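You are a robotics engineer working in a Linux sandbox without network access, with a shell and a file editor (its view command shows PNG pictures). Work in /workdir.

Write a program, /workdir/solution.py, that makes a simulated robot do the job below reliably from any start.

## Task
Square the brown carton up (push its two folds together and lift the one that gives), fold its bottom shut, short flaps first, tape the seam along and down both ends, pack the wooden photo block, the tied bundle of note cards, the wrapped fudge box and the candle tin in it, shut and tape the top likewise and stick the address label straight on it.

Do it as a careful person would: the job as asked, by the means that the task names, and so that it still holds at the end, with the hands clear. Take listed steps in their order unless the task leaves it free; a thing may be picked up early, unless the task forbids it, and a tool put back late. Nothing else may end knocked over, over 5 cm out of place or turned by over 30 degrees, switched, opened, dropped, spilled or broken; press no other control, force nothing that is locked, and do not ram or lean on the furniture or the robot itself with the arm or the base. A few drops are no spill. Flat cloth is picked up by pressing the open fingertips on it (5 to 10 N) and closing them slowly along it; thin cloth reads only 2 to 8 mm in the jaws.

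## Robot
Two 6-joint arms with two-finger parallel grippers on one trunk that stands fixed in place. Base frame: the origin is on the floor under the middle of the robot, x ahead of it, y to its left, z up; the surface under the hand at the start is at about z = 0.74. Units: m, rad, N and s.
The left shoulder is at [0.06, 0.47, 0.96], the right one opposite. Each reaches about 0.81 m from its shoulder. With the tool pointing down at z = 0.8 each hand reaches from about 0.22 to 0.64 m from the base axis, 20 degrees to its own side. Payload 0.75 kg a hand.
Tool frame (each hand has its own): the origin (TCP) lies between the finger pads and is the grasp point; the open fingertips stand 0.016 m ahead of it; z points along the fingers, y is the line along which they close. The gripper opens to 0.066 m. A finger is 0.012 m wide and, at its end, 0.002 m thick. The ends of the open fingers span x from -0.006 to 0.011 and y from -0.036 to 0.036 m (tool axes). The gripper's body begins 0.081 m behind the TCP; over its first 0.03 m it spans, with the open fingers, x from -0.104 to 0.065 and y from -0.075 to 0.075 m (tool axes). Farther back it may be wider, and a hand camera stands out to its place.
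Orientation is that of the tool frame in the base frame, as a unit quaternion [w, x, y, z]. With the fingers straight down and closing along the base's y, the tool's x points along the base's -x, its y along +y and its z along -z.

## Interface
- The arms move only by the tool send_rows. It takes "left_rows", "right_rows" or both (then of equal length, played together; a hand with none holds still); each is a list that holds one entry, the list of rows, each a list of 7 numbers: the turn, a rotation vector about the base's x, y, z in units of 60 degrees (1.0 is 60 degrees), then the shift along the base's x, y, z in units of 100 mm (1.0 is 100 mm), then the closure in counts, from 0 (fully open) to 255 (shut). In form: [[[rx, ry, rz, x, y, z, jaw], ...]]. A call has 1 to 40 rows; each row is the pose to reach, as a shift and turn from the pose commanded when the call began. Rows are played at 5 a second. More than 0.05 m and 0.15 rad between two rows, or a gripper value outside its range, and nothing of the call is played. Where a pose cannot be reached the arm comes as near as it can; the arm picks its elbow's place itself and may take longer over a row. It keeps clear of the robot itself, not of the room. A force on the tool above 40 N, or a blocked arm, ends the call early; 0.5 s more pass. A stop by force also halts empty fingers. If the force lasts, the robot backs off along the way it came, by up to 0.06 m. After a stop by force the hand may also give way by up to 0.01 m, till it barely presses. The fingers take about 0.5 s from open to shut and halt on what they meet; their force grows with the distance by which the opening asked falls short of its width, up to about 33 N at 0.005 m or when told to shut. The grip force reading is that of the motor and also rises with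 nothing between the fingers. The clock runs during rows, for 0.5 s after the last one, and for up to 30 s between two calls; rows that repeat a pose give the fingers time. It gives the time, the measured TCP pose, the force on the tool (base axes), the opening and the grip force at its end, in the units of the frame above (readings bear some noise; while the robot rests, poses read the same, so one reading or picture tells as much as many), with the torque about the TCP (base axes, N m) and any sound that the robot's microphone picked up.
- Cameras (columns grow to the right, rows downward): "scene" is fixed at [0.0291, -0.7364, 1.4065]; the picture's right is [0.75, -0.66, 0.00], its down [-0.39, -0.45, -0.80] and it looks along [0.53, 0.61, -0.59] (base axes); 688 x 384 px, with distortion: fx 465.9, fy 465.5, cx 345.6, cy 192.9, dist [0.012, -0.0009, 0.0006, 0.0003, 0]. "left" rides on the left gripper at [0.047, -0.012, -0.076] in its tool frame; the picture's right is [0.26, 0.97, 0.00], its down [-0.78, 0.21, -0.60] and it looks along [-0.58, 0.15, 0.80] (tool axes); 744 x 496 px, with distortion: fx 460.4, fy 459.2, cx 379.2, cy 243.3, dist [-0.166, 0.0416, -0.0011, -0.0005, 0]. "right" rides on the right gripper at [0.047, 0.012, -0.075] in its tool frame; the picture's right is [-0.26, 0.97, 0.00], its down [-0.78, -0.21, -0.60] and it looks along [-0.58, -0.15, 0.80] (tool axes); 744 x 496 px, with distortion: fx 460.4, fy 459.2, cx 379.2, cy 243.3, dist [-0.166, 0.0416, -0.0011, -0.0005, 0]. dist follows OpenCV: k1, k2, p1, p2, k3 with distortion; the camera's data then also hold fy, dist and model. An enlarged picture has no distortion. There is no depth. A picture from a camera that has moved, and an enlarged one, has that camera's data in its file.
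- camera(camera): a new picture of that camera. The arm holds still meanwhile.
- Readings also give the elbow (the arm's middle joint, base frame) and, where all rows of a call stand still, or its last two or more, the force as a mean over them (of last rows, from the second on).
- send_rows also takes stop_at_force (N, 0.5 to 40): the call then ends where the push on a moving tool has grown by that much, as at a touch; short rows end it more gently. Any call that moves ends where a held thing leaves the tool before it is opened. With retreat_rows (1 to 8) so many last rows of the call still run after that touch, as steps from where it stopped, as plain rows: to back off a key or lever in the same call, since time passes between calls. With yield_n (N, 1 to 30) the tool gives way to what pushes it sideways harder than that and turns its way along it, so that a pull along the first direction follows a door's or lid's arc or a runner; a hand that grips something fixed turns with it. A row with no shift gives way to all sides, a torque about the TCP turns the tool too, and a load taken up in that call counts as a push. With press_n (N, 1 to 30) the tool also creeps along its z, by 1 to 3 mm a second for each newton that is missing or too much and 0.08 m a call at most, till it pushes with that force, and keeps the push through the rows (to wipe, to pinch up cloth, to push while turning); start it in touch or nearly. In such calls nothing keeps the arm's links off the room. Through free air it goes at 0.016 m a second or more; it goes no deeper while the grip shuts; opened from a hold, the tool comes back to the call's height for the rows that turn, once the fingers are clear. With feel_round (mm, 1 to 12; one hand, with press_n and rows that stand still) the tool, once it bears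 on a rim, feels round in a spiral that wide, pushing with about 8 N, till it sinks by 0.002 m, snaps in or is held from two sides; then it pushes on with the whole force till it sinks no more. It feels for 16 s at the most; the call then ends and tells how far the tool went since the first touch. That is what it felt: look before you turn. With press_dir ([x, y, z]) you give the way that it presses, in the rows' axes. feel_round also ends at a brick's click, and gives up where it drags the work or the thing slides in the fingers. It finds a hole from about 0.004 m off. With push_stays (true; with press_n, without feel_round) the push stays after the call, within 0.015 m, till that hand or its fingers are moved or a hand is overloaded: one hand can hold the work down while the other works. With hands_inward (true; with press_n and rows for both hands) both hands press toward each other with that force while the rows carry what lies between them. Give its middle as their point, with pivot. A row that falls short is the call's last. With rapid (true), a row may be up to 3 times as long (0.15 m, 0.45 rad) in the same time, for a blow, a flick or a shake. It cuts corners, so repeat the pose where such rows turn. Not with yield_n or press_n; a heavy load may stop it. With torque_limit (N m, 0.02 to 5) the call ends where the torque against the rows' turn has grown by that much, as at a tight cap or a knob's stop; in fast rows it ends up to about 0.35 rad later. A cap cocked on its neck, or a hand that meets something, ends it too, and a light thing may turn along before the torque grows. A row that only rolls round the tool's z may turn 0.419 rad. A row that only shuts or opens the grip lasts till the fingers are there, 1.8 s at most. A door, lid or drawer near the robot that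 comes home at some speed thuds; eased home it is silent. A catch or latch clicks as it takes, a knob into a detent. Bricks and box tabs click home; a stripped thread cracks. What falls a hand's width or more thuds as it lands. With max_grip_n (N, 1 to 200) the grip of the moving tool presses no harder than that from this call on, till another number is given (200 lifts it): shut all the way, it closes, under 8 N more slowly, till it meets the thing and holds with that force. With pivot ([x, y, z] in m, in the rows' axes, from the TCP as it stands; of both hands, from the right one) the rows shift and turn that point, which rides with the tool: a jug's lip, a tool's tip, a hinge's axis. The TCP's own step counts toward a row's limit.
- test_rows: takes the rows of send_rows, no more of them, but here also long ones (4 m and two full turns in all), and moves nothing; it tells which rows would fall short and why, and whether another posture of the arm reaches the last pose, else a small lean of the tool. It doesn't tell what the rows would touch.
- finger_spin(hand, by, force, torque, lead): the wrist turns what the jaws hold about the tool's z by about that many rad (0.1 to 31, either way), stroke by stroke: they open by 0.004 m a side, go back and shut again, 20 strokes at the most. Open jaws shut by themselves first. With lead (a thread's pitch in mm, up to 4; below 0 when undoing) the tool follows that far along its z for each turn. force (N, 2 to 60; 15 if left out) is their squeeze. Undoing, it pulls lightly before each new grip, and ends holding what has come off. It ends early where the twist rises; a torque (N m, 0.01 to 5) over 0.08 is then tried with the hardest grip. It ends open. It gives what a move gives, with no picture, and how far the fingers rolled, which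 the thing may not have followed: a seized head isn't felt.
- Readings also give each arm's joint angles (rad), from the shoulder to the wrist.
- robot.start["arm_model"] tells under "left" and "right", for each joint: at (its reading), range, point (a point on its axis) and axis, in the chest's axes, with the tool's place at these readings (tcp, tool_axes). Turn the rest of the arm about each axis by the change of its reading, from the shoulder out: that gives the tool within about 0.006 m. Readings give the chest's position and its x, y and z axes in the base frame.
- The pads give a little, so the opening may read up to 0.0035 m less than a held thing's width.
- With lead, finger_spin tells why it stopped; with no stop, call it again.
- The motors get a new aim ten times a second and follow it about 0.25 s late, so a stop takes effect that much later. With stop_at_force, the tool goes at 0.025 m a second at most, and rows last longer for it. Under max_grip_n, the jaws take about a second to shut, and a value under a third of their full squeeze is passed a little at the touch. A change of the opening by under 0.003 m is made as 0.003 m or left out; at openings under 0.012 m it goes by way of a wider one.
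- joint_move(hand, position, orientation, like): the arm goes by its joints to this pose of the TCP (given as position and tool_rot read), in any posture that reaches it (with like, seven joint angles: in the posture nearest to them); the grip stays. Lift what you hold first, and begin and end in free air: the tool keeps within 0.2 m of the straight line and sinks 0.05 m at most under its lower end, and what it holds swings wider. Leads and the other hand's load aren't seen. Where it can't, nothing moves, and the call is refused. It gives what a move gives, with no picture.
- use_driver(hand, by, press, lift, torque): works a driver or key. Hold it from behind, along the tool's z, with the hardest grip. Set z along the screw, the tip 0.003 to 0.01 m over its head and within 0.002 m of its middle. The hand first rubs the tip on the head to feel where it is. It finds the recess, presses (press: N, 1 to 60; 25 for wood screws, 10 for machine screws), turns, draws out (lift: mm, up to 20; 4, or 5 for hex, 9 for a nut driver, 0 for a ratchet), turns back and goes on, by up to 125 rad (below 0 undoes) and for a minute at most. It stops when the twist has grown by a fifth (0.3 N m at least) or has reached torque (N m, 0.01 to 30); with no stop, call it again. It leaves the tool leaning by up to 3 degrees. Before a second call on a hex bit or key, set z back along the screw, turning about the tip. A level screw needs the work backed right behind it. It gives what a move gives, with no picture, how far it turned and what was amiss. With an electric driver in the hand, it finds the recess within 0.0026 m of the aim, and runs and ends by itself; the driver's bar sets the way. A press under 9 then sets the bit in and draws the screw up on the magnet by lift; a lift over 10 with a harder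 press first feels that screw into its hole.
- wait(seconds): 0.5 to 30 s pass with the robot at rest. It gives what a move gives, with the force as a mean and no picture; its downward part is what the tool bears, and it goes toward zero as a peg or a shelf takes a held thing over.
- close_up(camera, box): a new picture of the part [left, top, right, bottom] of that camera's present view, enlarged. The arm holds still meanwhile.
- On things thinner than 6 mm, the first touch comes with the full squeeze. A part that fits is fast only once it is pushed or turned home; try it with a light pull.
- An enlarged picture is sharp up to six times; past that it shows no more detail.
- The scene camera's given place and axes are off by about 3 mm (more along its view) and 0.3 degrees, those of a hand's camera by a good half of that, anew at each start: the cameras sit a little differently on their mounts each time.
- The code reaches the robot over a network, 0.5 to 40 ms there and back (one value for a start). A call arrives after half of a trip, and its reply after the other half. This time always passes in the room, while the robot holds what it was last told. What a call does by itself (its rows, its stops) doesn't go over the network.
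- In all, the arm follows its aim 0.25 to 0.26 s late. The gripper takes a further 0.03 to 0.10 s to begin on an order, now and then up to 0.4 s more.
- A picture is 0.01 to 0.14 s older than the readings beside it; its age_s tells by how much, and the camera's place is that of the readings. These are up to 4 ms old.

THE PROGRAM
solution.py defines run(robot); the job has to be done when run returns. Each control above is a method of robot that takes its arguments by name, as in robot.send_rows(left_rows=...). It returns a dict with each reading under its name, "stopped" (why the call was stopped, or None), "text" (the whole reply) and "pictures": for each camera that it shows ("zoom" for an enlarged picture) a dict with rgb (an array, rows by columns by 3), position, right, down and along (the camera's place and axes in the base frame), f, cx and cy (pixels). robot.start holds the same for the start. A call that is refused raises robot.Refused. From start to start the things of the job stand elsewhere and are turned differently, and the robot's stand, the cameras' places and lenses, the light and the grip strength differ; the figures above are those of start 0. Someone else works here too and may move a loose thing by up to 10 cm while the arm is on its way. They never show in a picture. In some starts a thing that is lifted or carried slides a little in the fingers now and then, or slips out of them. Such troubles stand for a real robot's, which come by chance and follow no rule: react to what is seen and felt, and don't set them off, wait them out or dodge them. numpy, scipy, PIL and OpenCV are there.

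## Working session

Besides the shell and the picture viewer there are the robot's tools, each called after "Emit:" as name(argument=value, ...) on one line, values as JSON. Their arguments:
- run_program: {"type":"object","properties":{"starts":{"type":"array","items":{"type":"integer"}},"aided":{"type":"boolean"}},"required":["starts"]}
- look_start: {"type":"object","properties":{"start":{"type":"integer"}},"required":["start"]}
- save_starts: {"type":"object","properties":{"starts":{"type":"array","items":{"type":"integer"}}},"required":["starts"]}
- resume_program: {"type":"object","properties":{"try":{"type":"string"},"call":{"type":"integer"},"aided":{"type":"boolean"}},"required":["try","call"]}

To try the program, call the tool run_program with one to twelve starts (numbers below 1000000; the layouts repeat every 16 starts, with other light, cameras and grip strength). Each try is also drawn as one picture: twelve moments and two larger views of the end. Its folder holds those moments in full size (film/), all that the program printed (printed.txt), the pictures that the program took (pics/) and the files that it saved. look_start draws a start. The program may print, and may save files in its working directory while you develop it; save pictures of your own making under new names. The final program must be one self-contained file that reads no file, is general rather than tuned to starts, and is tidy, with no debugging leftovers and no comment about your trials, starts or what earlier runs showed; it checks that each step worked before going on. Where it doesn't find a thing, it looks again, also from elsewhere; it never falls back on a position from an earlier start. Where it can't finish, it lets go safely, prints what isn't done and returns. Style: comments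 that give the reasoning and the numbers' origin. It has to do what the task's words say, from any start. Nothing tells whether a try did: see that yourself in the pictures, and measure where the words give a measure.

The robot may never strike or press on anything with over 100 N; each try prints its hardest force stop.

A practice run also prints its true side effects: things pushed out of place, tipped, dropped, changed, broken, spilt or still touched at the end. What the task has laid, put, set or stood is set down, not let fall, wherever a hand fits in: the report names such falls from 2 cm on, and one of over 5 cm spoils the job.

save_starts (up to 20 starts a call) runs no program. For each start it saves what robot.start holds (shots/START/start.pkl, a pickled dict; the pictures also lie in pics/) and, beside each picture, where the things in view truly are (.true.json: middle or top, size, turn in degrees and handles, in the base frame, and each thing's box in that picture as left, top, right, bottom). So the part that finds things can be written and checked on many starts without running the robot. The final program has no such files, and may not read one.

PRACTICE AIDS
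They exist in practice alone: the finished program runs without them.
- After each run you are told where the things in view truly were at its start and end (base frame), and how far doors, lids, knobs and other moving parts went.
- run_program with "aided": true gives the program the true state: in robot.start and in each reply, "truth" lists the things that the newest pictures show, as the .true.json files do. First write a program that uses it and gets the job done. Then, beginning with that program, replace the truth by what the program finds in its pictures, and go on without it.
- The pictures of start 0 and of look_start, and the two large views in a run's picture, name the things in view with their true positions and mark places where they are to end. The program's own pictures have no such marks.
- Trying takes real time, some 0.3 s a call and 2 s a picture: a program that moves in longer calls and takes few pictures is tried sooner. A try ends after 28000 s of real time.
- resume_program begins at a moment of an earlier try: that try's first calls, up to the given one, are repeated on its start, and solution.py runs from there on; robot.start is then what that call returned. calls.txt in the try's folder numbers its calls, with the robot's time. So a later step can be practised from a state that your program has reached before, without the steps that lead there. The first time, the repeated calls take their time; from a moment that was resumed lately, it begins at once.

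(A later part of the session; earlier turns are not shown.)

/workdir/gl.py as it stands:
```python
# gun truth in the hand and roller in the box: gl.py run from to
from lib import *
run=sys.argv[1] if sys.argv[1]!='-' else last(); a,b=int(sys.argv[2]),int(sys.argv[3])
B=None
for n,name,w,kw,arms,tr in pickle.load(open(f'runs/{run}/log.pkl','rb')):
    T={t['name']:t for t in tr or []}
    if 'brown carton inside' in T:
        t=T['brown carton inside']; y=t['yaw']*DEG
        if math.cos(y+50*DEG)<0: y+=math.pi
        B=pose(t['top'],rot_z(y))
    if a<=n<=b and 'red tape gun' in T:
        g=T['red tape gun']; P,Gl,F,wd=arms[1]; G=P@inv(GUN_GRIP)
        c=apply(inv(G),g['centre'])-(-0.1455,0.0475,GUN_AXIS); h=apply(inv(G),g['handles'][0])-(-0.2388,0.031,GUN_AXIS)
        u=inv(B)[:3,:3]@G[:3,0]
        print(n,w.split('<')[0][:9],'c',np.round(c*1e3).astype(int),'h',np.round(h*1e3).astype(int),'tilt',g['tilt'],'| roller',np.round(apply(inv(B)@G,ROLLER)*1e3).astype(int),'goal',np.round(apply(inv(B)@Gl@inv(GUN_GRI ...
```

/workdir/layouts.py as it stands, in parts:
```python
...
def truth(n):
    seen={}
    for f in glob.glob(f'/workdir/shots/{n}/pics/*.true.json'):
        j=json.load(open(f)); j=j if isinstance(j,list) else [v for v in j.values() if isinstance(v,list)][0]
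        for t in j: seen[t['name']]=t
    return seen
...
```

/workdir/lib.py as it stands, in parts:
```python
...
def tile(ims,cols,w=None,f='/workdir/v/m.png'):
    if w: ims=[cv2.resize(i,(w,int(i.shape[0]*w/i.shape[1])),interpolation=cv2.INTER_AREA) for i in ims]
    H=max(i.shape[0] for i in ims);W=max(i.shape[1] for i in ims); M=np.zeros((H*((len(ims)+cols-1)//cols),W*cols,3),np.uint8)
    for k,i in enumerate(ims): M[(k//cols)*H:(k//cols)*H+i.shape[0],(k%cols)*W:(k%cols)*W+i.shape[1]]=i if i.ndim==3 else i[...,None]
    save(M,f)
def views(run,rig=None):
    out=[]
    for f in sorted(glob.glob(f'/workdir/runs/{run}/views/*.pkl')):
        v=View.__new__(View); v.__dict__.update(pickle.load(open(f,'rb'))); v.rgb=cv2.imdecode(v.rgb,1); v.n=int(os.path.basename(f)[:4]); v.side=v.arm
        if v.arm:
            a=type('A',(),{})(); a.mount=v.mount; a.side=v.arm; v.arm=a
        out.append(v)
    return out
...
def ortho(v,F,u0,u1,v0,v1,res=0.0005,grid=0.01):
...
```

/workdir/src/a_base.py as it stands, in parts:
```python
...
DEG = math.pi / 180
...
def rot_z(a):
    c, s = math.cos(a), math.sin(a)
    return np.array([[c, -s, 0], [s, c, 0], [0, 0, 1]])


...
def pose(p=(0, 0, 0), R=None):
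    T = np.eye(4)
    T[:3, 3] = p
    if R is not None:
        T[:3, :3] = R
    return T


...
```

```bash
cd /workdir && export OMP_NUM_THREADS=1 OPENBLAS_NUM_THREADS=1; cut -c1-150 runs/072_start9/out.txt; python gl.py 072_start9 277 340; python -c "
from lib import *
vs=[v for v in views('072_start9') if v.side=='left']
tile([v.rgb for v in vs],2)"
```

```text
[278] spy  [  0.353  -0.025 -49.   ] bb=90 bt=-2 fb=90 ft=3 lb=90 lw=88 rb=90
[280] end roller [-102    0    8] sl -57 F [ 4 -4  0]  rip
[283] wall 2 roller [-110   -1  -11] sl -58 F [-8  5 -7]  
[284] wall 4 roller [-109    0  -10] sl -59 F [-7  4 -6]  
[285] wall 6 roller [-107    0   -9] sl -59 F [-7  1 -6]  rip
[286] down roller [-106    1  -55] sl -57 F [-5  0 -1]  rip
[287] -50 roller [-102    1  -58] sl -52 F [-9  3 -6]  
[288] -46 roller [-101    1  -58] sl -48 F [-8  4 -6]  
[289] ! ['heard: snap'] @ roll_tape<main
[289] -42 roller [-99   2 -57] sl -44 F [-10   4  -6] SNAP 
[290] off roller [-138   -1  -54] sl -42 F [ 5 -4 -4]  
[291] up roller [-172   -1   33] sl -15 F [-2  1 -7]  
[299] spy  [  0.356  -0.026 -48.   ] bb=90 fb=90 lb=90 lw=88 rb=90
[304] ! ['heard: rip'] @ roll_tape<again
[304] top roller [-50   3  13] sl -20 F [0 1 4]  rip
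[305] ! ['heard: rip, rip'] @ roll_tape<main
[305] end roller [-107   -3    0] sl -56 F [ 5 -4 -3]  rip
[308] wall 2 roller [-107    2  -13] sl -58 F [-9  6 -7]  
[309] wall 4 roller [-107    2  -12] sl -59 F [-7  4 -7]  
[310] wall 6 roller [-104    2  -10] sl -59 F [-8  5 -6]  rip
[311] down roller [-103    2  -70] sl -57 F [-5  1  0]  rip
[312] -50 roller [-101    1  -73] sl -52 F [-10   4  -6]  
[313] -46 roller [-100    2  -73] sl -48 F [-9  4 -6]  
[314] -42 roller [-101    1  -70] sl -45 F [-10   5  -5]  
[315] -38 roller [-106    0  -69] sl -41 F [-10   4  -5]  
[316] -34 roller [-108    0  -67] sl -37 F [-11   3  -4]  
[317] -30 roller [-112    1  -65] sl -32 F [-12   5  -2]  
[318] -26 roller [-113    0  -61] sl -28 F [-10   2  -1]  
[319] off roller [-140   -1  -71] sl -26 F [ 5 -4 -2]  
[320] ! ['heard: snap'] @ roll_tape<lookat
[320] up roller [-170   -1   33] sl -15 F [-1  1 -7] SNAP 
[328] spy  [  0.36   -0.028 -47.   ] bb=90 fb=90 lb=90 lw=88 rb=90
END
278 spy c [ 5 -2  8] h [ 5 -2  9] tilt 91 | roller [33 13 20] goal [32  9 18] sl 3 box [353 -25] -49
279 roll_tape c [ 3 -2  8] h [ 3 -2  7] tilt 90 | roller [-26  10  21] goal [-28   8  18] sl -20 box [353 -25] -49
280 roll_tape c [1 1 7] h [ 1 -2  4] tilt 89 | roller [-101    7   16] goal [-98   8  18] sl -57 box [353 -25] -49
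281 roll_tape c [ 2 -1  7] h [ 2 -1  4] tilt 89 | roller [-121    8   19] goal [-121    8   20] sl -58 box [353 -26] -49
282 roll_tape c [2 0 6] h [ 1 -2  3] tilt 89 | roller [-121    7    3] goal [-121    8    4] sl -58 box [353 -26] -49
283 roll_tape c [2 0 8] h [2 0 4] tilt 89 | roller [-109    9   -3] goal [-112    9    4] sl -58 box [354 -26] -48
284 roll_tape c [ 2 -1  8] h [ 2 -1  4] tilt 89 | roller [-109   10   -3] goal [-112   10    4] sl -59 box [354 -27] -48
285 roll_tape c [ 3 -1  8] h [2 1 4] tilt 89 | roller [-107   10   -1] goal [-112   10    4] sl -59 box [354 -27] -48
286 roll_tape c [ 2 -2  7] h [2 1 4] tilt 89 | roller [-107   10  -47] goal [-113    9  -47] sl -57 box [355 -27] -48
287 roll_tape c [ 2 -2  8] h [2 1 4] tilt 89 | roller [-103   10  -50] goal [-113    9  -47] sl -52 box [355 -27] -48
288 roll_tape c [ 3 -4  9] h [2 2 3] tilt 89 | roller [-102   11  -50] goal [-113    9  -47] sl -48 box [355 -27] -48
289 roll_tape c [ 3 -4  9] h [2 2 4] tilt 89 | roller [-100   11  -49] goal [-113    9  -47] sl -44 box [355 -27] -48
290 roll_tape c [ 3 -4  8] h [2 2 4] tilt 89 | roller [-139    8  -47] goal [-141    9  -47] sl -42 box [355 -27] -48
291 roll_tape c [ 4 -3  8] h [ 3 -1  5] tilt 89 | roller [-173    8   41] goal [-171    9   48] sl -15 box [355 -27] -48
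292 lookat c [ 5 -3  7] h [ 4 -1  5] tilt 89 | roller [-173    7   41] goal [-171    8   48] sl -15 box [356 -26] -48
293 park c [ 4 -3  8] h [ 4 -1  6] tilt 89 | roller [-173    8   43] goal [-171    8   48] sl -15 box [356 -26] -48
294 park c [ 5 -3  8] h [ 3 -1  6] tilt 89 | roller [-173    8   43] goal [-171    8   48] sl -15 box [356 -26] -48
295 roll_tape c [ 5 -3  8] h [ 4 -1  8] tilt 89 | roller [-50   7  91] goal [-51   7  98] sl -0 box [356 -26] -48
296 view c [ 5 -3  9] h [ 4 -1  7] tilt 89 | roller [-50   5  91] goal [-51   7  98] sl 0 box [356 -26] -48
297 view c [ 5 -3  9] h [ 4 -1  7] tilt 89 | roller [-50   5  91] goal [-51   7  98] sl 0 box [356 -26] -48
298 park c [ 5 -3  8] h [ 5 -2  7] tilt 89 | roller [-49   5  91] goal [-51   7  98] sl 0 box [356 -26] -48
299 spy c [ 5 -3  8] h [ 5 -2  7] tilt 89 | roller [-49   5  91] goal [-51   7  98] sl 0 box [356 -26] -48
300 again c [ 5 -3  8] h [ 5 -2  8] tilt 89 | roller [-49   5  91] goal [-51   7  98] sl 0 box [356 -26] -48
301 again c [ 5 -3  8] h [ 4 -2  8] tilt 89 | roller [-49   5  91] goal [-51   7  98] sl 0 box [356 -26] -48
302 again c [ 5 -3  8] h [ 4 -2  8] tilt 89 | roller [-51   6  92] goal [-52   9  98] sl 0 box [356 -28] -48
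303 roll_tape c [ 4 -2  8] h [ 4 -2  6] tilt 90 | roller [-50  10  35] goal [-52   9  38] sl -20 box [356 -28] -48
304 roll_tape c [ 4 -2  8] h [ 4 -3  6] tilt 90 | roller [-53  11  21] goal [-52   9  18] sl -20 box [356 -28] -48
305 roll_tape c [ 2 -1  8] h [ 2 -1  3] tilt 88 | roller [-109    7    7] goal [-102    9   18] sl -56 box [356 -28] -48
306 roll_tape c [2 0 7] h [ 1 -1  2] tilt 88 | roller [-125    9   18] goal [-124    9   20] sl -58 box [356 -28] -48
307 roll_tape c [2 0 8] h [ 2 -2  2] tilt 89 | roller [-125    8    2] goal [-124    9    4] sl -57 box [356 -28] -48
308 roll_tape c [ 2 -1  8] h [2 0 3] tilt 88 | roller [-110   12   -5] goal [-115   10    4] sl -58 box [356 -29] -48
309 roll_tape c [ 2 -1  8] h [2 0 3] tilt 89 | roller [-110   11   -5] goal [-115   10    4] sl -59 box [356 -29] -48
310 roll_tape c [ 3 -1  8] h [2 1 3] tilt 89 | roller [-107   11   -3] goal [-115   10    4] sl -59 box [356 -29] -48
311 roll_tape c [ 3 -2  8] h [2 1 2] tilt 89 | roller [-107   11  -62] goal [-116    9  -62] sl -57 box [357 -29] -48
312 roll_tape c [ 4 -3  9] h [2 0 3] tilt 89 | roller [-104   10  -65] goal [-116    9  -62] sl -52 box [357 -29] -48
313 roll_tape c [ 3 -3  9] h [2 1 3] tilt 89 | roller [-104   11  -65] goal [-116    9  -62] sl -48 box [357 -29] -48
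314 roll_tape c [ 3 -3  9] h [3 1 3] tilt 89 | roller [-106   11  -62] goal [-117   10  -62] sl -45 box [357 -30] -48
315 roll_tape c [ 3 -3  9] h [3 1 4] tilt 89 | roller [-110   10  -61] goal [-117   10  -62] sl -41 box [357 -30] -48
316 roll_tape c [ 4 -3  8] h [3 1 4] tilt 89 | roller [-113   10  -59] goal [-117   10  -62] sl -37 box [357 -30] -48
317 roll_tape c [ 4 -3  8] h [3 1 4] tilt 89 | roller [-117   10  -57] goal [-117    9  -62] sl -32 box [358 -30] -48
318 roll_tape c [ 4 -4  9] h [3 1 4] tilt 89 | roller [-119   10  -53] goal [-118   10  -62] sl -28 box [358 -31] -48
319 roll_tape c [ 4 -4  8] h [4 0 3] tilt 88 | roller [-146    9  -63] goal [-146   10  -62] sl -26 box [358 -31] -48
320 roll_tape c [ 5 -3  7] h [ 4 -2  4] tilt 88 | roller [-176    9   41] goal [-176   10   48] sl -15 box [358 -31] -48
321 lookat c [ 5 -3  7] h [ 3 -2  4] tilt 88 | roller [-175    8   41] goal [-175    9   48] sl -15 box [360 -28] -47
322 park c [ 5 -3  8] h [ 5 -1  4] tilt 89 | roller [-175    9   43] goal [-175    9   48] sl -15 box [360 -28] -47
323 park c [ 5 -3  8] h [ 4 -1  4] tilt 89 | roller [-175    9   44] goal [-175    9   48] sl -15 box [360 -28] -47
324 roll_tape c [ 5 -2  9] h [ 5 -1  7] tilt 89 | roller [-57   6  92] goal [-55   7  98] sl 0 box [360 -28] -47
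325 view c [ 5 -3  9] h [ 5 -2  7] tilt 89 | roller [-56   5  91] goal [-55   7  98] sl -0 box [360 -28] -47
326 view c [ 5 -3  9] h [ 5 -2  6] tilt 89 | roller [-56   5  91] goal [-55   7  98] sl -0 box [360 -28] -47
327 park c [ 5 -3  9] h [ 5 -1  7] tilt 89 | roller [-56   5  91] goal [-55   7  98] sl -0 box [360 -28] -47
328 spy c [ 5 -3  9] h [ 5 -1  7] tilt 89 | roller [-56   5  91] goal [-55   7  98] sl -0 box [360 -28] -47
```

View /workdir/v/m.png

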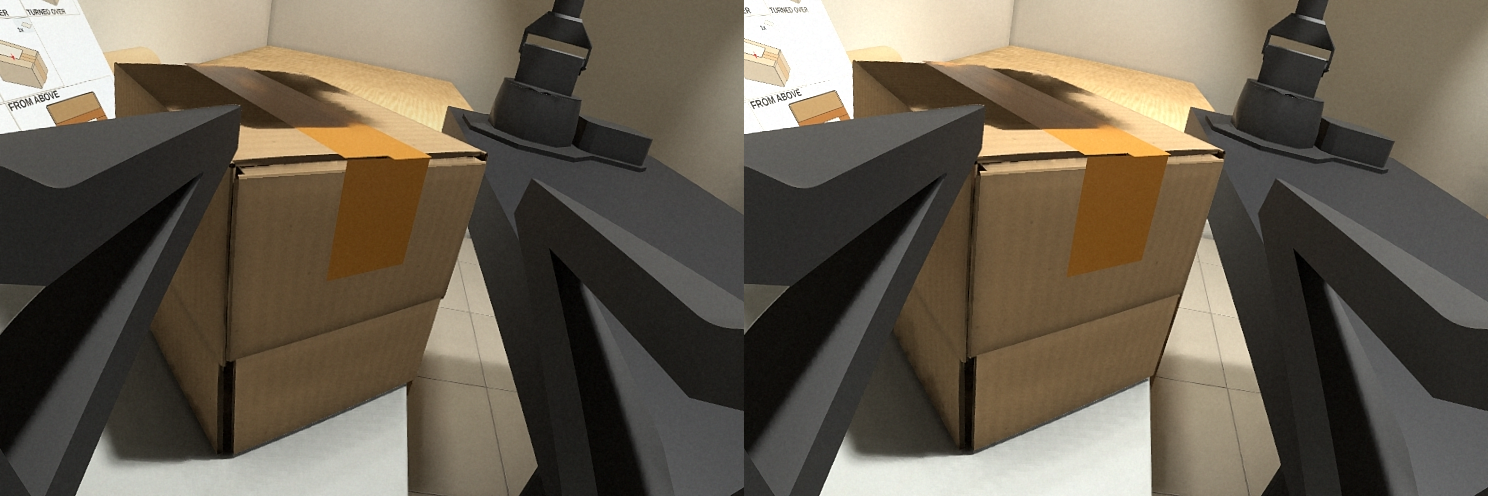

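```bash
cd /workdir && export OMP_NUM_THREADS=1 OPENBLAS_NUM_THREADS=1; python -c "
from lib import *
vs=views('072_start9'); ims=[]
for v in vs:
    t=v.truth['brown carton inside']; B=pose((*t['top'][:2],0.74),rot_z(t['yaw']*DEG))
    if v.side=='left':
        F=B@pose((-0.1035,0,0.169),np.column_stack([-Y,Z,-X])); ims.append(ortho(v,F,-0.09,0.09,-0.12,0.03))
v=vs[-1]; F=B@pose((0.1035,0,0.169),np.column_stack([Y,Z,X])); ims.append(ortho(v,F,-0.09,0.09,-0.12,0.03))
tile(ims,3)"; cat src/h_bench.py
```

```text
GAP = 0.025  # what a travelling arm keeps clear: for the tracking error, cut corners and the models' roughness
EASE = 0.15  # rad from the joint limits; the command lies up to 0.1 rad beyond the pose under a push
TRUNK = [block(-0.23, 0.18, -0.62, 0.62, 0.6, 0.82), block(-0.25, -0.12, -0.06, 0.06, 0, 1.6)]  # the arms' deck, the mast

Hand = collections.namedtuple("Hand", "arm T width flip", defaults=(SHUT, False))


def gate(flip):
    """Joint angles high up, ahead of the shoulder, at which the wrist can change the way it is bent."""
    return vec(0, -0.4, 1.7, 0, -0.35 if flip else 0.35, 0)


class Sweep:
    """The room that a step takes with these hands and solids, and how well the arms reach their poses."""

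    def __init__(self, hands, solids=()):
        self.hands, self.solids = list(hands), list(solids)

    def __add__(self, other):
        return Sweep(self.hands + other.hands, self.solids + other.solids)

    def points(self):
        return np.concatenate([h.arm.skin(h.arm.chain.ik(h.T, h.flip), h.width) for h in self.hands] +
                              [solid.skin(0.025) for solid in self.solids])

    @property
    def low(self):
        """The points at which a ware would be in the way; the tallest is 0.035 m high."""
        return self.points[self.points[:, 2] < TABLE + 0.047]

    def merit(self, solids, gap=GAP, ease=EASE):
        """1 with reach and room to spare, below 0 without."""
        merit = 1.0
        for h in self.hands:
            merit = min(merit, h.arm.ease(h.T, h.flip) / ease)
            if merit < 0:
                return merit
        return min(merit, clearance(self.points, solids, gap) / gap)


def choose(options, merit, what):
    """Of the pairs (cost, option), the option whose merit exceeds its cost by most."""
    best, top = None, -math.inf
    for cost, option in sorted(options, key=lambda pair: pair[0]):
        if 1 - cost <= top:
            break
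        value = merit(option)
        if value > 0 and value - cost > top:
            best, top = option, value - cost
    if best is None:
        raise NoRoom(f"there is no room or reach for {what}")
    return best


def shortest_way(arm, nodes, clear):
    """From the first of the joint angles `nodes` to the second. Only the legs of the best way so far are tested."""
    places = np.array([arm.chain.fk(q)[:3, 3] for q in nodes])
    cost = 0.1 + joint_gap(nodes[:, None], nodes) + 3 * np.linalg.norm(places[:, None] - places, axis=2)
    passed = set()
    for _ in range(600):
        toward = shortest_path(cost, indices=1, return_predecessors=True)[1]
        if toward[0] < 0:
            break
        way = [0]
        while way[-1] != 1:
            way.append(toward[way[-1]])
        for leg in zip(way, way[1:]):
            if leg not in passed and not all(map(clear, joint_line(*nodes[list(leg)], 0.06))):
                cost[leg] = cost[leg[::-1]] = math.inf
                break
            passed.add(leg)
        else:
            return nodes[way[1:]]


class Bench(Rig):
    """The robot with what it knows of the table."""

    def __init__(self, robot):
        super().__init__(robot)
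        self.wares, self.flat, self.gun, self.label = wares(), flat_carton(), tape_gun(), address_label()
        self.box = None
        self.front = self.edge = None  # x of the table's front edge, y of its left one
        self.table, self.backdrop = block(0.2, 1.2, -1.3, 0.5, 0.5, TABLE), []
        self.grey = {}  # the table's colour in each hand's camera
        self.spots = {}  # where the carton is to be for each step
        self.wanted = np.zeros((0, 3))  # low points that later steps will sweep

    def other(self, arm):
        return self.right if arm is self.left else self.left

    def solids(self, things):
        return [solid for thing in things if thing and thing.place is not None for solid in thing.solids]

    def fixtures(self, *but):
        """What has to stay where it is."""
        return TRUNK + self.backdrop + self.solids(t for t in (self.gun, self.label) if t not in but)

    def things(self, *but):
        """All that stands on the table."""
        return self.fixtures(*but) + self.solids(t for t in self.wares + [self.flat, self.box] if t not in but)

    def room(self, arm):
        return self.things() + [self.table] + self.other(arm).solids

    def route(self, arm, start, end):
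        """Joint angles, from start (left out) to end, between which straight joint moves keep clear of the room."""
        solids, width = self.room(arm), max(arm.jaw, round(arm.width, 3))
        ends = [(arm.chain.fk(q), clearance(arm.skin(q, width), solids, GAP)) for q in (start, end)]

        def clear(q):
            # Where an end lies nearer than GAP to something, the way has only to gain room from there.
            p = arm.chain.fk(q)[:3, 3]
            need = min(GAP, *(room + gain * np.linalg.norm(p - T[:3, 3]) for T, room in ends)) - 0.003
            return clearance(arm.skin(q, width), solids, GAP) >= need

        vias = [arm.chain.ik(PARK[arm.side]), gate(start[4] < 0)]
        for gain, turns in ((0.15, [0]), (0.08, [90, 180, 270]), (0.03, [45, 135, 225, 315])):
            for q, (T, _) in zip((start, end), ends):
                back = unit((arm.chain.shoulder - T[:3, 3]) * vec(1, 1, 0))
                ways = [far * rot_z(turn * DEG) @ back for turn in turns for far in (0.025, 0.08)]
                if turns == [0]:
                    ways += [0 * Z, -0.06 * T[:3, 2]]
                    vias += [q - vec(0, lift, 0, 0, 0, 0) for lift in (0.2, 0.5)]
                vias += [arm.chain.ik(shifted(T, Z * up + way), q[4] < 0) for up in (0.01, 0.04, 0.1, 0.2) for way in ways]
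            nodes = [start, end] + [q for q in vias if arm.chain.margin(q) > 0.05 and q[4] * start[4] > 0 and clear(q)]
            way = shortest_way(arm, np.array(nodes), clear)
            if way is not None:
                return way
        raise NoRoom(f"the {arm.side} arm finds no free way")

    def travel(self, arm, T, flip=False, jaw=None):
        """Through free air to the pose T."""
        end = arm.chain.ik(T, flip)
        if end is None:
            raise Failed(f"the {arm.side} arm can't reach {np.round(T[:3, 3], 3)}")
        if flip != arm.flip:
            self.travel(arm, arm.chain.fk(gate(arm.flip)), arm.flip)
            self.jump(arm, gate(flip))
        for q in self.route(arm, arm.q_goal, end):
            self.swing(arm, arm.chain.fk(q))
        if jaw is not None and jaw != arm.jaw:
            self.grip(arm, jaw)

    def park(self, *arms):
        for arm in arms or self.arms:
            if gap(arm.goal, PARK[arm.side])[0] > 0.01:
                self.travel(arm, PARK[arm.side], jaw=OPEN)

    def picture(self, arm, subject):
        """A picture from where the hand is, with all that may hide the subject."""
        return Picture(self.look(arm), self.grey[arm.side], self.other(arm).solids + self.things(subject)[len(TRUNK):])

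    def view(self, arms, subject, target, way, distance):
        """A picture of the target from about this direction and distance, by the arm that does it best."""
        spokes = aim(way, X + Y)
        options = [(off / 90 + abs(far - 1) + abs(roll) / 900 + 0.2 * k, (arm, eye, roll * DEG))
                   for k, arm in enumerate(arms) for far in (1, 0.85, 1.2) for roll in range(-120, 121, 40)
                   for off in (0, 12, 25, 40) for turn in range(0, 360 if off else 1, 45)
                   for eye in [target + far * distance * spokes @ rot_z(turn * DEG) @ rot_y(off * DEG) @ Z]]
        rooms = {arm: self.room(arm) for arm in arms}
        near = target + ring(0, 0, 0.2 * distance, 0, 8)

        def merit(option):
            arm, eye, roll = option
            hidden = np.any([solid.hides(eye, near) for solid in self.other(arm).solids], axis=0).mean()
            return Sweep([Hand(arm, eye_pose(arm, eye, target, roll), OPEN)]).merit(rooms[arm], 0.035) - hidden

        arm, eye, roll = choose(options, merit, f"a look at the {subject.name}")
        self.travel(arm, eye_pose(arm, eye, target, roll), jaw=OPEN)
        return self.picture(arm, subject)

    def nearer_first(self, point):
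        return sorted((arm for arm in self.arms if not arm.thing),
                      key=lambda arm: np.linalg.norm(point - arm.chain.shoulder))

    def seek(self, thing):
        """Look for a thing that isn't where it was, from one new place after another."""
        middle, pictures = apply(thing.T, thing.parts[0].T[:3, 3]), []
        for k, aside in enumerate([(0, 0), (0, 0.1), (0, -0.1), (0.08, 0), (-0.08, 0)]):
            target = middle + vec(*aside, 0)
            pictures.append(self.view(self.nearer_first(target), thing, target, vec(-0.3, 3 * aside[1], 1), 0.36))
            reach = 0.14 + 0.04 * k
            if thing.find(pictures, thing.place[:2] - reach, thing.place[:2] + reach):
                return
        raise Failed(f"the {thing.name} can't be found")

    def confirm(self, thing, *pictures):
        """Take the thing's exact place from the pictures. If it has moved, find it and have the step begin anew."""
        before = thing.T
        if not thing.check(pictures, thing.place):
            if not thing.find(pictures, thing.place[:2] - 0.05, thing.place[:2] + 0.05):
                self.seek(thing)
            raise Moved(f"the {thing.name} keeps moving")
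        if gap(before, thing.T)[0] > 0.012:
            raise Moved(f"the {thing.name} keeps moving")

    def see_box(self, within=0.02, loose=(), arms=None):
        """Fit the box to a picture from either side, and to more if these don't show it."""
        box, pictures = self.box, []
        middle = apply(box.T, Z * box.rim)
        for k, way in enumerate([(-0.5, -0.5, 1), (-0.4, 0.6, 1), (-0.8, 0, 1), (0, 0, 1)]):
            able = arms or self.nearer_first(middle + 2 * Y * way[1])
            pictures.append(self.view(able, box, middle, vec(*way), 0.36 if k < 2 else 0.42))
            if k and box.find(pictures, within if k == 1 else 0.12, loose):
                return pictures
        raise Failed("the box can't be made out")

    def feel(self, arm, way, most=0.03):
        """Go on in small steps until the fingers meet something: the tool then stays 3 mm behind its goal."""
        free = arm.lag @ way
        for _ in range(round(most / 0.0025)):
            self.shift(arm, 0.0025 * way)
            if free - arm.lag @ way > 0.003:
                return
        raise Failed(f"the {arm.side} hand doesn't meet what it feels for")

    def hold(self, arm, thing, grasp, load):
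        """From now on the thing rides with the hand."""
        arm.carry(thing, grasp, load)
        arm.held_width, thing.place = arm.width, None

    def check_grip(self, arm):
        if arm.width < arm.held_width - 0.008:
            raise Failed(f"the {arm.thing.name} has slipped from the fingers")

    def release(self, arm, jaw):
        arm.thing.place = place_of(arm.goal @ inv(arm.grasp))
        arm.carry()
        self.grip(arm, jaw, max_grip_n=200)

    def attempt(self, action, *args, tries=3):
        """Do an action that begins with a look, and do it again if it goes wrong."""
        while True:
            try:
                return action(self, *args)
            except Failed as why:
                tries -= 0.4 if isinstance(why, Moved) else 1
                if tries <= 0 or isinstance(why, NoRoom):
                    raise
                self.recover(why)

    def recover(self, why):
        """Stop pushing, and make sure that the commanded poses are known again."""
        for arm in self.arms:
            arm.push, arm.push_at = np.zeros(3), vec(0, 0, TIP)
        self.regain()


# Camera places as for the calibration, in a row over the table.
SURVEY_EYES = {"left": [(0.36, 0.33, 1.17, 0), (0.36, 0.2, 1.17, 0), (0.36, 0.07, 1.17, 0)],
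               "right": [(0.36, -0.12, 1.2, 0), (0.36, -0.3, 1.2, 10), (0.36, -0.48, 1.2, -20), (0.36, -0.64, 1.2, 0)]}


def survey(bench):
    """Calibrate the arms and find the table and all the things."""
    slanted, steep = calibrate(bench), []
    for moved in ((0, 0, 0, 0), (-0.04, 0, -0.05, 20), (0.04, 0, -0.08, -20)):
        eyes = {side: np.add(places, moved) for side, places in SURVEY_EYES.items()}
        steep += tour(bench, eyes, lambda eye: vec(eye[0] + 0.05, eye[1], TABLE))
        bench.grey = {arm.side: table_grey([view for view in steep if view.arm is arm]) for arm in bench.arms}
        above, aside = ([Picture(view, bench.grey[view.arm.side]) for view in views] for views in (steep, slanted))
        missing = find_things(bench, above, above + aside)
        if not missing:
            return
    raise Failed(f"the {missing} can't be found")


def find_things(bench, above, around):
    """Returns the name of something that the pictures don't show, if there is any."""
    front, clear = straight_edge(above, 0.18, 0.36, (-0.55, 0.12), 0)
    edge, also = straight_edge(around, 0.05, 0.55, (front + 0.02, front + 0.35), 1)
    back, too = straight_edge(around, front + 0.3, front + 0.5, (edge - 0.68, edge - 0.38), 0)
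    if min(clear, also, too) < 0.2:
        return "table's edge"
    # The leaflet, 0.42 m wide, stands on the line `back` and leans away by 36 degrees. Other things stand behind it.
    leaflet = block(-0.012, 0.03, -0.25, 0.25, 0, 0.33).moved(pose((back, edge - 0.525, TABLE), rot_y(36 * DEG)))
    bench.front, bench.edge = front, edge
    bench.backdrop = [leaflet, block(back + 0.06, 1.2, -1.3, 0.6, TABLE, TABLE + 0.2)]
    areas = [(ware, above, (front, -0.25), (back, edge)) for ware in bench.wares]
    areas += [(bench.flat, above, (front + 0.05, -0.45), (back - 0.08, 0.05)),
              (bench.gun, above, (front + 0.22, -0.85), (back + 0.08, -0.28)),
              (bench.label, around, (front + 0.22, -0.2), (back + 0.04, edge - 0.05))]
    missing = [thing.name for thing, *area in areas if thing.place is None and not thing.find(*area)]
    return missing and missing[0]


def touch_table(bench):
    """The cameras leave the height open by some 4 mm; each hand feels the table to settle it."""
    for arm in bench.arms:
        side = 1 if arm is bench.left else -1
        options = [(abs(x - 0.38) + abs(y - side * 0.1) + lean / 100, hand_at((x, y, TABLE), 0, side * lean, closing))
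                   for x in np.arange(bench.front + 0.03, 0.55, 0.02) for y in np.arange(-0.6, bench.edge - 0.03, 0.02)
                   for lean in (0, 12) for closing in (Y, side * X)]
        T = choose(options, lambda T: Sweep([Hand(arm, T)]).merit(bench.things()), "feeling the table")
        bench.travel(arm, shifted(T, 0.05 * Z), jaw=SHUT)
        bench.go(arm, shifted(T, 0.013 * Z), step=0.012)
        bench.feel(arm, -Z)
        arm.chain.shoulder[2] += TABLE - arm.tip[2]
        arm.goal = arm.chain.fk(arm.q_goal)
        bench.shift(arm, 0.06 * Z)
        bench.park(arm)
```

View /workdir/v/m.png

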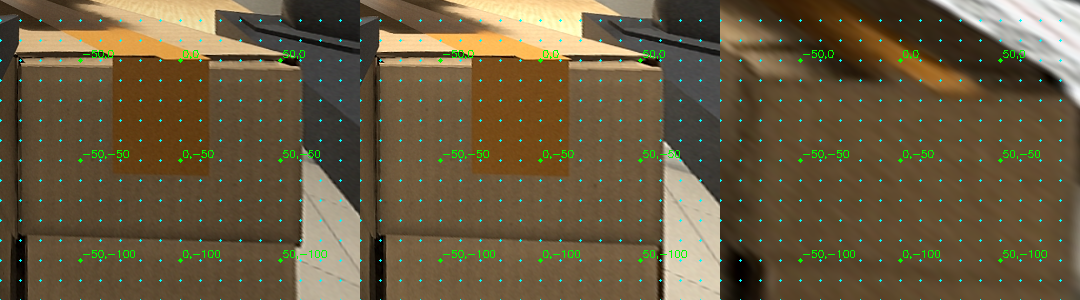

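```bash
cd /workdir && cat src/j_carton.py
```

```text
PUSH_LINE = -0.02  # the folds are pushed here, a little toward the bottom flaps, so that the hands end high enough
HOOK = vec(0, -OPEN / 2, TIP)  # the open right hand works with this fingertip


def at_left_fold(x, z):
    return hand_at((x, PUSH_LINE, z), -30, 0, -X)


def at_right_fold(x, z):
    """The lean lifts the other finger 19 mm, clear of the carton."""
    return hand_at((x, PUSH_LINE, z), 17, 0, -X) @ pose((0, OPEN / 2, 0))


def diagonal(corner):
    """The distance between the two folds when the walls meet at this angle (degrees)."""
    return math.sqrt(0.2 ** 2 + 0.14 ** 2 + 2 * 0.2 * 0.14 * math.cos(corner * DEG))


def by_the_folds(stance, extra=0.005):
    """Both tool poses that hold the open carton between the fingertips, by its two folds.

    A stance is: the corner's angle; the middle's x, y, z; the diagonal's yaw and slope; the roll about it; how far
    each hand leans off it within the carton's section; how far both lean along the folds. Angles are in degrees.
    """
    corner, x, y, z, *angles = stance
    yaw, slope, roll, lean_left, lean_right, rise = np.multiply(angles, DEG)
    M = pose((x, y, z), rot_z(yaw) @ rot_y(-slope) @ rot_x(-roll))
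    half = (diagonal(corner) + extra) / 2
    left, right = (M @ at_tip(side * half * X, rot_y(-side * lean) @ rot_z(-side * rise) @ aim(-side * X, side * Z))
                   for side, lean in ((-1, lean_left), (1, lean_right)))
    return left, right @ pose((0, OPEN / 2, 0))


def standing_up(spot):
    """The stances from just off the table to standing on its top flaps, and the one that bends the corners."""
    x, y, yaw = spot[0], spot[1] + 0.02, spot[3] / DEG
    low = TABLE + 0.118 - PUSH_LINE
    return [vec(*s) for s in ((65, x, y, TABLE + 0.1, -90, 0, 0, 50, 45, 0), (65, x, y, TABLE + 0.19, -90, 0, 20, 15, 15, 0),
                              (65, x, y, TABLE + 0.19, -90, 0, 90, 0, 0, 8), (70, x, y, low, yaw, 0, 90, 0, 0, 8),
                              (133, x, y, low, yaw, 0, 90, 0, 0, 8))]


def box_in_stance(stance):
    box = Box((0, 0, 0), RIM_BOTTOM_UP)
    box.corner = stance[0] * DEG
    to_fold = LONG * X + WIDE * heading(box.corner)
    box.place = vec(stance[1], stance[2], stance[4] * DEG - math.atan2(to_fold[1], to_fold[0]))
    return box


def squaring_sweep(bench, spot):
    F, stances = on_table(*spot[:3]), standing_up(spot)
    pairs = [(F @ at_left_fold(-0.184, 0), F @ at_right_fold(0.184, 0)), (F @ at_left_fold(-0.17, 0), F @ at_right_fold(0.11, 0.115))]
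    pairs += [by_the_folds(a + (b - a) * s) for a, b in zip(stances, stances[1:]) for s in (0, 0.5, 1)]
    hands = [hand for left, right in pairs for hand in (Hand(bench.left, left), Hand(bench.right, right, OPEN))]
    return Sweep(hands, put(bench.flat.parts, F) + bench.solids(map(box_in_stance, stances[-2:])))


def choose_flat_spot(bench):
    """x, y and yaw of the flat carton, and the yaw of its diagonal once it stands."""
    options = [(2 * abs(x - bench.front - 0.13) + (y + 0.3) + abs(turn) / 200 + abs(yaw + 75) / 300, (x, y, (turn - 90) * DEG, yaw * DEG))
               for x in bench.front + vec(0.11, 0.13, 0.15, 0.17) for y in np.arange(-0.3, -0.04, 0.02)
               for turn in (-10, 0, 10) for yaw in (-85, -75, -65)]
    return choose(options, lambda spot: squaring_sweep(bench, spot).merit(bench.fixtures()), "squaring the carton")


def see_flat(bench):
    middle = bench.flat.T[:3, 3]
    bench.confirm(bench.flat, bench.view([bench.right], bench.flat, middle, vec(-0.25, -0.1, 1), 0.38))


def drag_flat(bench):
    """Press the open fingertips on the flat carton and draw it to where both hands get at its folds."""
    flat, arm, place = bench.flat, bench.right, bench.spots["flat"][:3]
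    if not is_at(flat, place):
        holds = [(lean / 100, [Hand(arm, hand_at((0, 0, 0.006), 0, -lean, closing), OPEN)])
                 for lean in (0, 10, 20) for closing in (X, -X)]
        (hand,), stations = plan_shove(bench, flat, place, holds)
        bench.park(bench.left)
        see_flat(bench)
        bench.travel(arm, shifted(flat.T @ hand.T, 0.04 * Z), jaw=OPEN)
        arm.push = -10 * Z
        bench.go(arm, flat.T @ hand.T, step=0.01)
        shove(bench, flat, [hand], stations)
        arm.push = np.zeros(3)
        bench.shift(arm, 0.05 * Z)
    see_flat(bench)
    if not is_at(flat, place):
        raise Failed("the flat carton doesn't follow the fingers")


def lift_fold(bench):
    """Push the folds together. The right one gives: it is led up along its arc till the walls stand at 55 degrees."""
    left, right, F = bench.left, bench.right, bench.flat.T
    bench.travel(left, F @ at_left_fold(-0.182, 0.06), jaw=SHUT)
    bench.travel(right, F @ at_right_fold(0.182, 0.06), jaw=OPEN)
    bench.both(F @ at_left_fold(-0.182, 0.001), F @ at_right_fold(0.182, 0.005), step=0.01)
    # Only a push on the upper of the two layers lifts the fold, so the height is felt right here.
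    bench.feel(right, -Z)
    level = apply(right.pose, HOOK)[2] - TABLE + 0.0078
    bench.go(right, F @ at_right_fold(0.182, level + 0.008), step=0.008)
    bench.go(right, F @ at_right_fold(0.182, level), step=0.008)
    bench.settle(right, within=0.0005)
    bench.both(F @ at_left_fold(-0.172, 0.001), F @ at_right_fold(0.168, level), step=0.004)
    right.push_at = HOOK
    left.push, right.push = F[:3, :3] @ vec(22, 0, -2), F[:3, :3] @ vec(-22, 0, 0)
    bench.both(left.goal, right.goal)
    crease = apply(inv(F), left.tip)[0] + 0.2015  # between the long wall, which stays down, and the one that rises
    for start, end, force in ((2, 10, 22), (10, 20, 14), (20, 35, 8), (35, 55, 3)):
        middle = (start + end) / 2 * DEG
        right.push = -force * F[:3, :3] @ vec(math.cos(middle), 0, math.sin(middle))
        left.push = F[:3, :3] @ vec(force * math.cos(middle), 0, -2)
        arc = [F @ at_right_fold(crease + 0.138 * math.cos(a), CARD + 0.138 * math.sin(a))
               for a in np.linspace(start, end, (end - start) // 3 + 1)[1:] * DEG]
        bench.play({left: [left.goal], right: arc})
    left.push = right.push = np.zeros(3)


def change_stance(bench, a, b, extra):
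    pairs = [by_the_folds(a + (b - a) * s, extra) for s in np.linspace(0, 1, 15)[1:]]
    bench.play(dict(zip(bench.arms, zip(*pairs))))


def square_up(bench):
    """Open the carton, stand it bottom up and bend its corners so far that they spring back to square."""
    left, right, spot = bench.left, bench.right, bench.spots["flat"]
    make_room(bench, squaring_sweep(bench, spot))
    bench.attempt(drag_flat)
    lift_fold(bench)
    a, b = left.tip, apply(right.pose, HOOK)
    way, extra = unit(b - a), np.linalg.norm(b - a) - diagonal(55)
    slope = math.asin(way[2]) / DEG
    stances = [vec(55, *(a + b) / 2, math.atan2(way[1], way[0]) / DEG, slope, 0, 60 + slope, 73 - slope, 0)]
    stances += standing_up(spot)
    for a, b in zip(stances, stances[1:]):
        change_stance(bench, a, b, extra)
    bench.call("wait", seconds=6)
    change_stance(bench, stances[-1], stances[-2], extra)
    bench.both(shifted(left.goal, 0.15 * Z), shifted(right.goal, 0.15 * Z))
    right.push_at = vec(0, 0, TIP)
    bench.flat.place, bench.box = None, box_in_stance(np.r_[92, stances[-1][1:]])
    bench.see_box(0.04)


def pull_box(bench, place):
    """Pinch the right short flap, which stands up, and slide the box to a place."""
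    box, arm = bench.box, bench.right
    if not is_at(box, place):
        holds = [(abs(lean - 10) / 100, [Hand(arm, hand_at((LONG, 0, box.rim + 0.036), 0, -lean, closing), 0.04)])
                 for lean in (0, 10, 20) for closing in (X, -X)]
        (hand,), stations = plan_shove(bench, box, place, holds)
        bench.park(bench.left)
        bench.travel(arm, shifted(box.T @ hand.T, 0.06 * Z), jaw=0.04)
        bench.go(arm, box.T @ hand.T, step=0.015)
        bench.grip(arm, SHUT, max_grip_n=200)
        if 0.0007 < arm.width < 0.007:
            shove(bench, box, [hand], stations)
        bench.grip(arm, 0.03)
        bench.shift(arm, 0.06 * Z)
        bench.see_box()
    if not is_at(box, place):
        raise Failed("the box doesn't follow the fingers")


def beside_flap(crease, rim, angle, out, off):
    """How far from the box's middle and how high a point lies that is `out` along a flap and `off` outside it."""
    a = angle * DEG
    return crease - out * math.sin(a) + off * math.cos(a), rim + out * math.cos(a) + off * math.sin(a)


def on_short_flap(rim, side, angle):
    """The hands stand upright in the end, with just room for both; the camera is kept off the long flap."""
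    x, z = beside_flap(0.098, rim - 0.004, angle, np.interp(angle, (0, 90, 140), (0.05, 0.042, 0.04)), 0.006)
    return hand_at((side * x, 0.015, z), side * np.interp(angle, (0, 90, 130, 150), (40, 30, 16, 8)), -6, -X)


def on_long_flap(rim, side, angle):
    """The left hand has the far flap. A flap that is spread wide is taken by its edge, with the finger's flank."""
    y, z = beside_flap(0.069, rim, angle, np.interp(angle, (-70, -25), (0.062, 0.055)), np.interp(angle, (-70, -25), (0.018, 0.006)))
    return hand_at((side * np.interp(angle, (50, 90), (0, 0.008)), -side * y, z), side * 35, -side * 33, side * Y)


def in_long_flap(rim, side, angle):
    y, z = beside_flap(0.069, rim, angle, 0.052, -0.006)
    return hand_at((0, -side * y, z), side * np.interp(angle, (-90, 0), (10, 24)), side * np.interp(angle, (-90, 0), (-10, 0)), -side * Y)


def flap_sweep(bench, box, on_flap, angles):
    hands = [Hand(arm, box.T @ on_flap(box.rim, side, a)) for a in angles for arm, side in zip(bench.arms, (-1, 1))]
    return Sweep(hands, box.solids + [FOOT.moved(box.T)])


def turn_flaps(bench, on_flap, outward, start, stages, back):
    """Both hands turn two facing flaps at once, so that the box stays put, and hold them till the creases yield.

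    `outward` points to the right hand's flap; the stages are (angle, push) pairs.
    """
    B, rim, sides = bench.box.T, bench.box.rim, dict(zip(bench.arms, (-1, 1)))

    def arc(a, b, push):
        for arm, side in sides.items():
            arm.push = -push * B[:3, :3] @ (side * outward * math.cos(b * DEG) + Z * math.sin(b * DEG))
        angles = np.linspace(a, b, int(abs(b - a) / 8) + 2)[1:]
        bench.play({arm: [B @ on_flap(rim, side, angle) for angle in angles] for arm, side in sides.items()})

    def above(arm, angle):
        return B @ shifted(on_flap(rim, sides[arm], angle), vec(0.025 * sides[arm], 0, 0.06))

    for arm in sides:
        bench.travel(arm, above(arm, start), jaw=SHUT)
    bench.both(*(B @ on_flap(rim, side, start) for side in sides.values()), step=0.015)
    for end, push in stages:
        if (end - start) * push > 0:
            arc(start, end, push)
            start = end
    bench.call("wait", seconds=6)
    arc(start, back, 0)
    bench.both(*(above(arm, back) for arm in sides))


def fold_short_flaps(bench):
    """A crease keeps about 0.6 of the angle at which it was held, so the flaps are pushed well into the box."""
    box = bench.box
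    turn_flaps(bench, on_short_flap, X, box.flaps[:2].min() / DEG - 18, ((25, 3), (60, 5), (130, 6), (155, 6)), 60)
    box.flaps[:2] = 89 * DEG
    bench.see_box(loose=(0, 1))
    if box.flaps[:2].min() < 84 * DEG:
        raise Failed("the short flaps spring back")


def fold_long_flaps(bench):
    """These can't go past flat, so they come back to about 50 degrees: far enough to be pressed shut from above."""
    box = bench.box
    turn_flaps(bench, on_long_flap, -Y, box.flaps[2:].min() / DEG - 15, ((-25, 2), (25, 3), (60, 6), (90, 6)), 30)
    box.flaps[2:] = 50 * DEG
    bench.see_box(loose=(2, 3))
    if box.flaps[2:].min() < 38 * DEG:
        raise Failed("the long flaps spring back")


def spread_long_flaps(bench):
    """The hand's camera and bracket need the room when it reaches to the box's floor."""
    box = bench.box
    turn_flaps(bench, in_long_flap, -Y, box.flaps[2:].max() / DEG + 12, ((-25, -2), (-60, -4), (-105, -5)), -30)
    box.flaps[2:] = -60 * DEG
    bench.see_box(loose=(2, 3))
    if box.flaps[2:].max() > -50 * DEG:
        raise Failed("the long flaps don't stay open")


def at_end_wall(side, tilt, camera, off=0.0):
    """An open hand end-on against an end wall, in axes whose origin lies between the two hands."""
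    way = -vec(side * math.cos(tilt * DEG), 0, math.sin(tilt * DEG))
    return at_tip(side * (LONG + CARD / 2 + off) * X, aim(way, camera * side * Y))


def clamp_ends(bench, hands, push):
    """Bring both hands to the end walls; `hands` are in the box's axes."""
    B = bench.box.T
    for hand, side in zip(hands, (-1, 1)):
        bench.travel(hand.arm, B @ shifted(hand.T, vec(0.035 * side, 0, 0.04)), jaw=OPEN)
    for off, step in ((0.03, 0.025), (0.004, 0.01)):
        bench.both(*(B @ shifted(hand.T, off * side * X) for hand, side in zip(hands, (-1, 1))), step=step)
    bench.left.push, bench.right.push = push * B[:3, 0], -push * B[:3, 0]
    bench.both(*(B @ hand.T for hand in hands), step=0.002)


def let_go_of_ends(bench):
    along = bench.box.T[:3, 0]
    bench.left.push = bench.right.push = np.zeros(3)
    for d, step in ((0.002 * along, 0.002), (0.033 * along, 0.012)):
        bench.both(shifted(bench.left.goal, -d), shifted(bench.right.goal, d), step=step)
    bench.both(*(shifted(arm.goal, 0.06 * Z) for arm in bench.arms))


def end_holds(bench, box):
    """Pairs (cost, hands) for holding the shut box just under its top, with the hands steep enough to pass over things."""
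    return [((60 - tilt) / 100, [Hand(arm, shifted(at_end_wall(side, tilt, camera), (box.top - 0.024) * Z), OPEN)
                                 for arm, side, camera in zip(bench.arms, (-1, 1), cameras)])
            for tilt in (60, 48) for cameras in itertools.product((-1, 1), repeat=2)]


def slide_box(bench, place):
    """Slide the shut box between both hands."""
    box = bench.box
    if not is_at(box, place):
        hands, stations = plan_shove(bench, box, place, end_holds(bench, box))
        clamp_ends(bench, hands, 3)
        shove(bench, box, hands, stations)
        let_go_of_ends(bench)
        bench.see_box()
    if not is_at(box, place):
        raise Failed("the box doesn't follow the hands")


# Turning over: the hands' height, the roll about the line between them, and their tilt, which keeps the brackets
# and then the cameras off the table. The box's corners swing 0.127 m from that line.
TURNING = [(0.105, 0, 8), (0.145, 0, 5), (0.145, 90, 0), (0.145, 180, -5), (0.08, 180, -8), (0.064, 180, -8)]


def turning_hands(place, height, roll, tilt):
    M = on_table(*place, height) @ pose(R=rot_x(roll * DEG))
    return [M @ at_end_wall(side, tilt, 1) for side in (-1, 1)]


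def turning_sweep(bench, place):
    B, hands = on_table(*place), []
    for stage in TURNING + [(0.145, 45, 3), (0.145, 135, -3)]:
        for arm, side, T in zip(bench.arms, (-1, 1), turning_hands(place, *stage)):
            hands += [Hand(arm, shifted(T, off * side * B[:3, 0]), OPEN) for off in (0, 0.035)]
    return Sweep(hands, [block(-LONG, LONG, -WIDE - 0.015, WIDE + 0.015, 0, 0.06).moved(B),
                         block(-LONG, LONG, -0.127, 0.127, 0.06, 0.23).moved(B)])


def turn_over(bench):
    """Take the box between both hands by its end walls, roll it half a turn and set it on its taped bottom."""
    bench.attempt(slide_box, bench.spots["turn"])
    box = bench.box
    make_room(bench, turning_sweep(bench, box.place))
    clamp_ends(bench, [Hand(arm, inv(box.T) @ T) for arm, T in zip(bench.arms, turning_hands(box.place, *TURNING[0]))], 8)
    for a, b in zip(TURNING, TURNING[1:]):
        stages = np.linspace(a, b, 15 if a[1] != b[1] else 7)[1:]
        bench.play(dict(zip(bench.arms, zip(*(turning_hands(box.place, *stage) for stage in stages)))))
    bench.box = Box(box.place, RIM_UPRIGHT)
    let_go_of_ends(bench)
    bench.see_box(loose=range(4))
```

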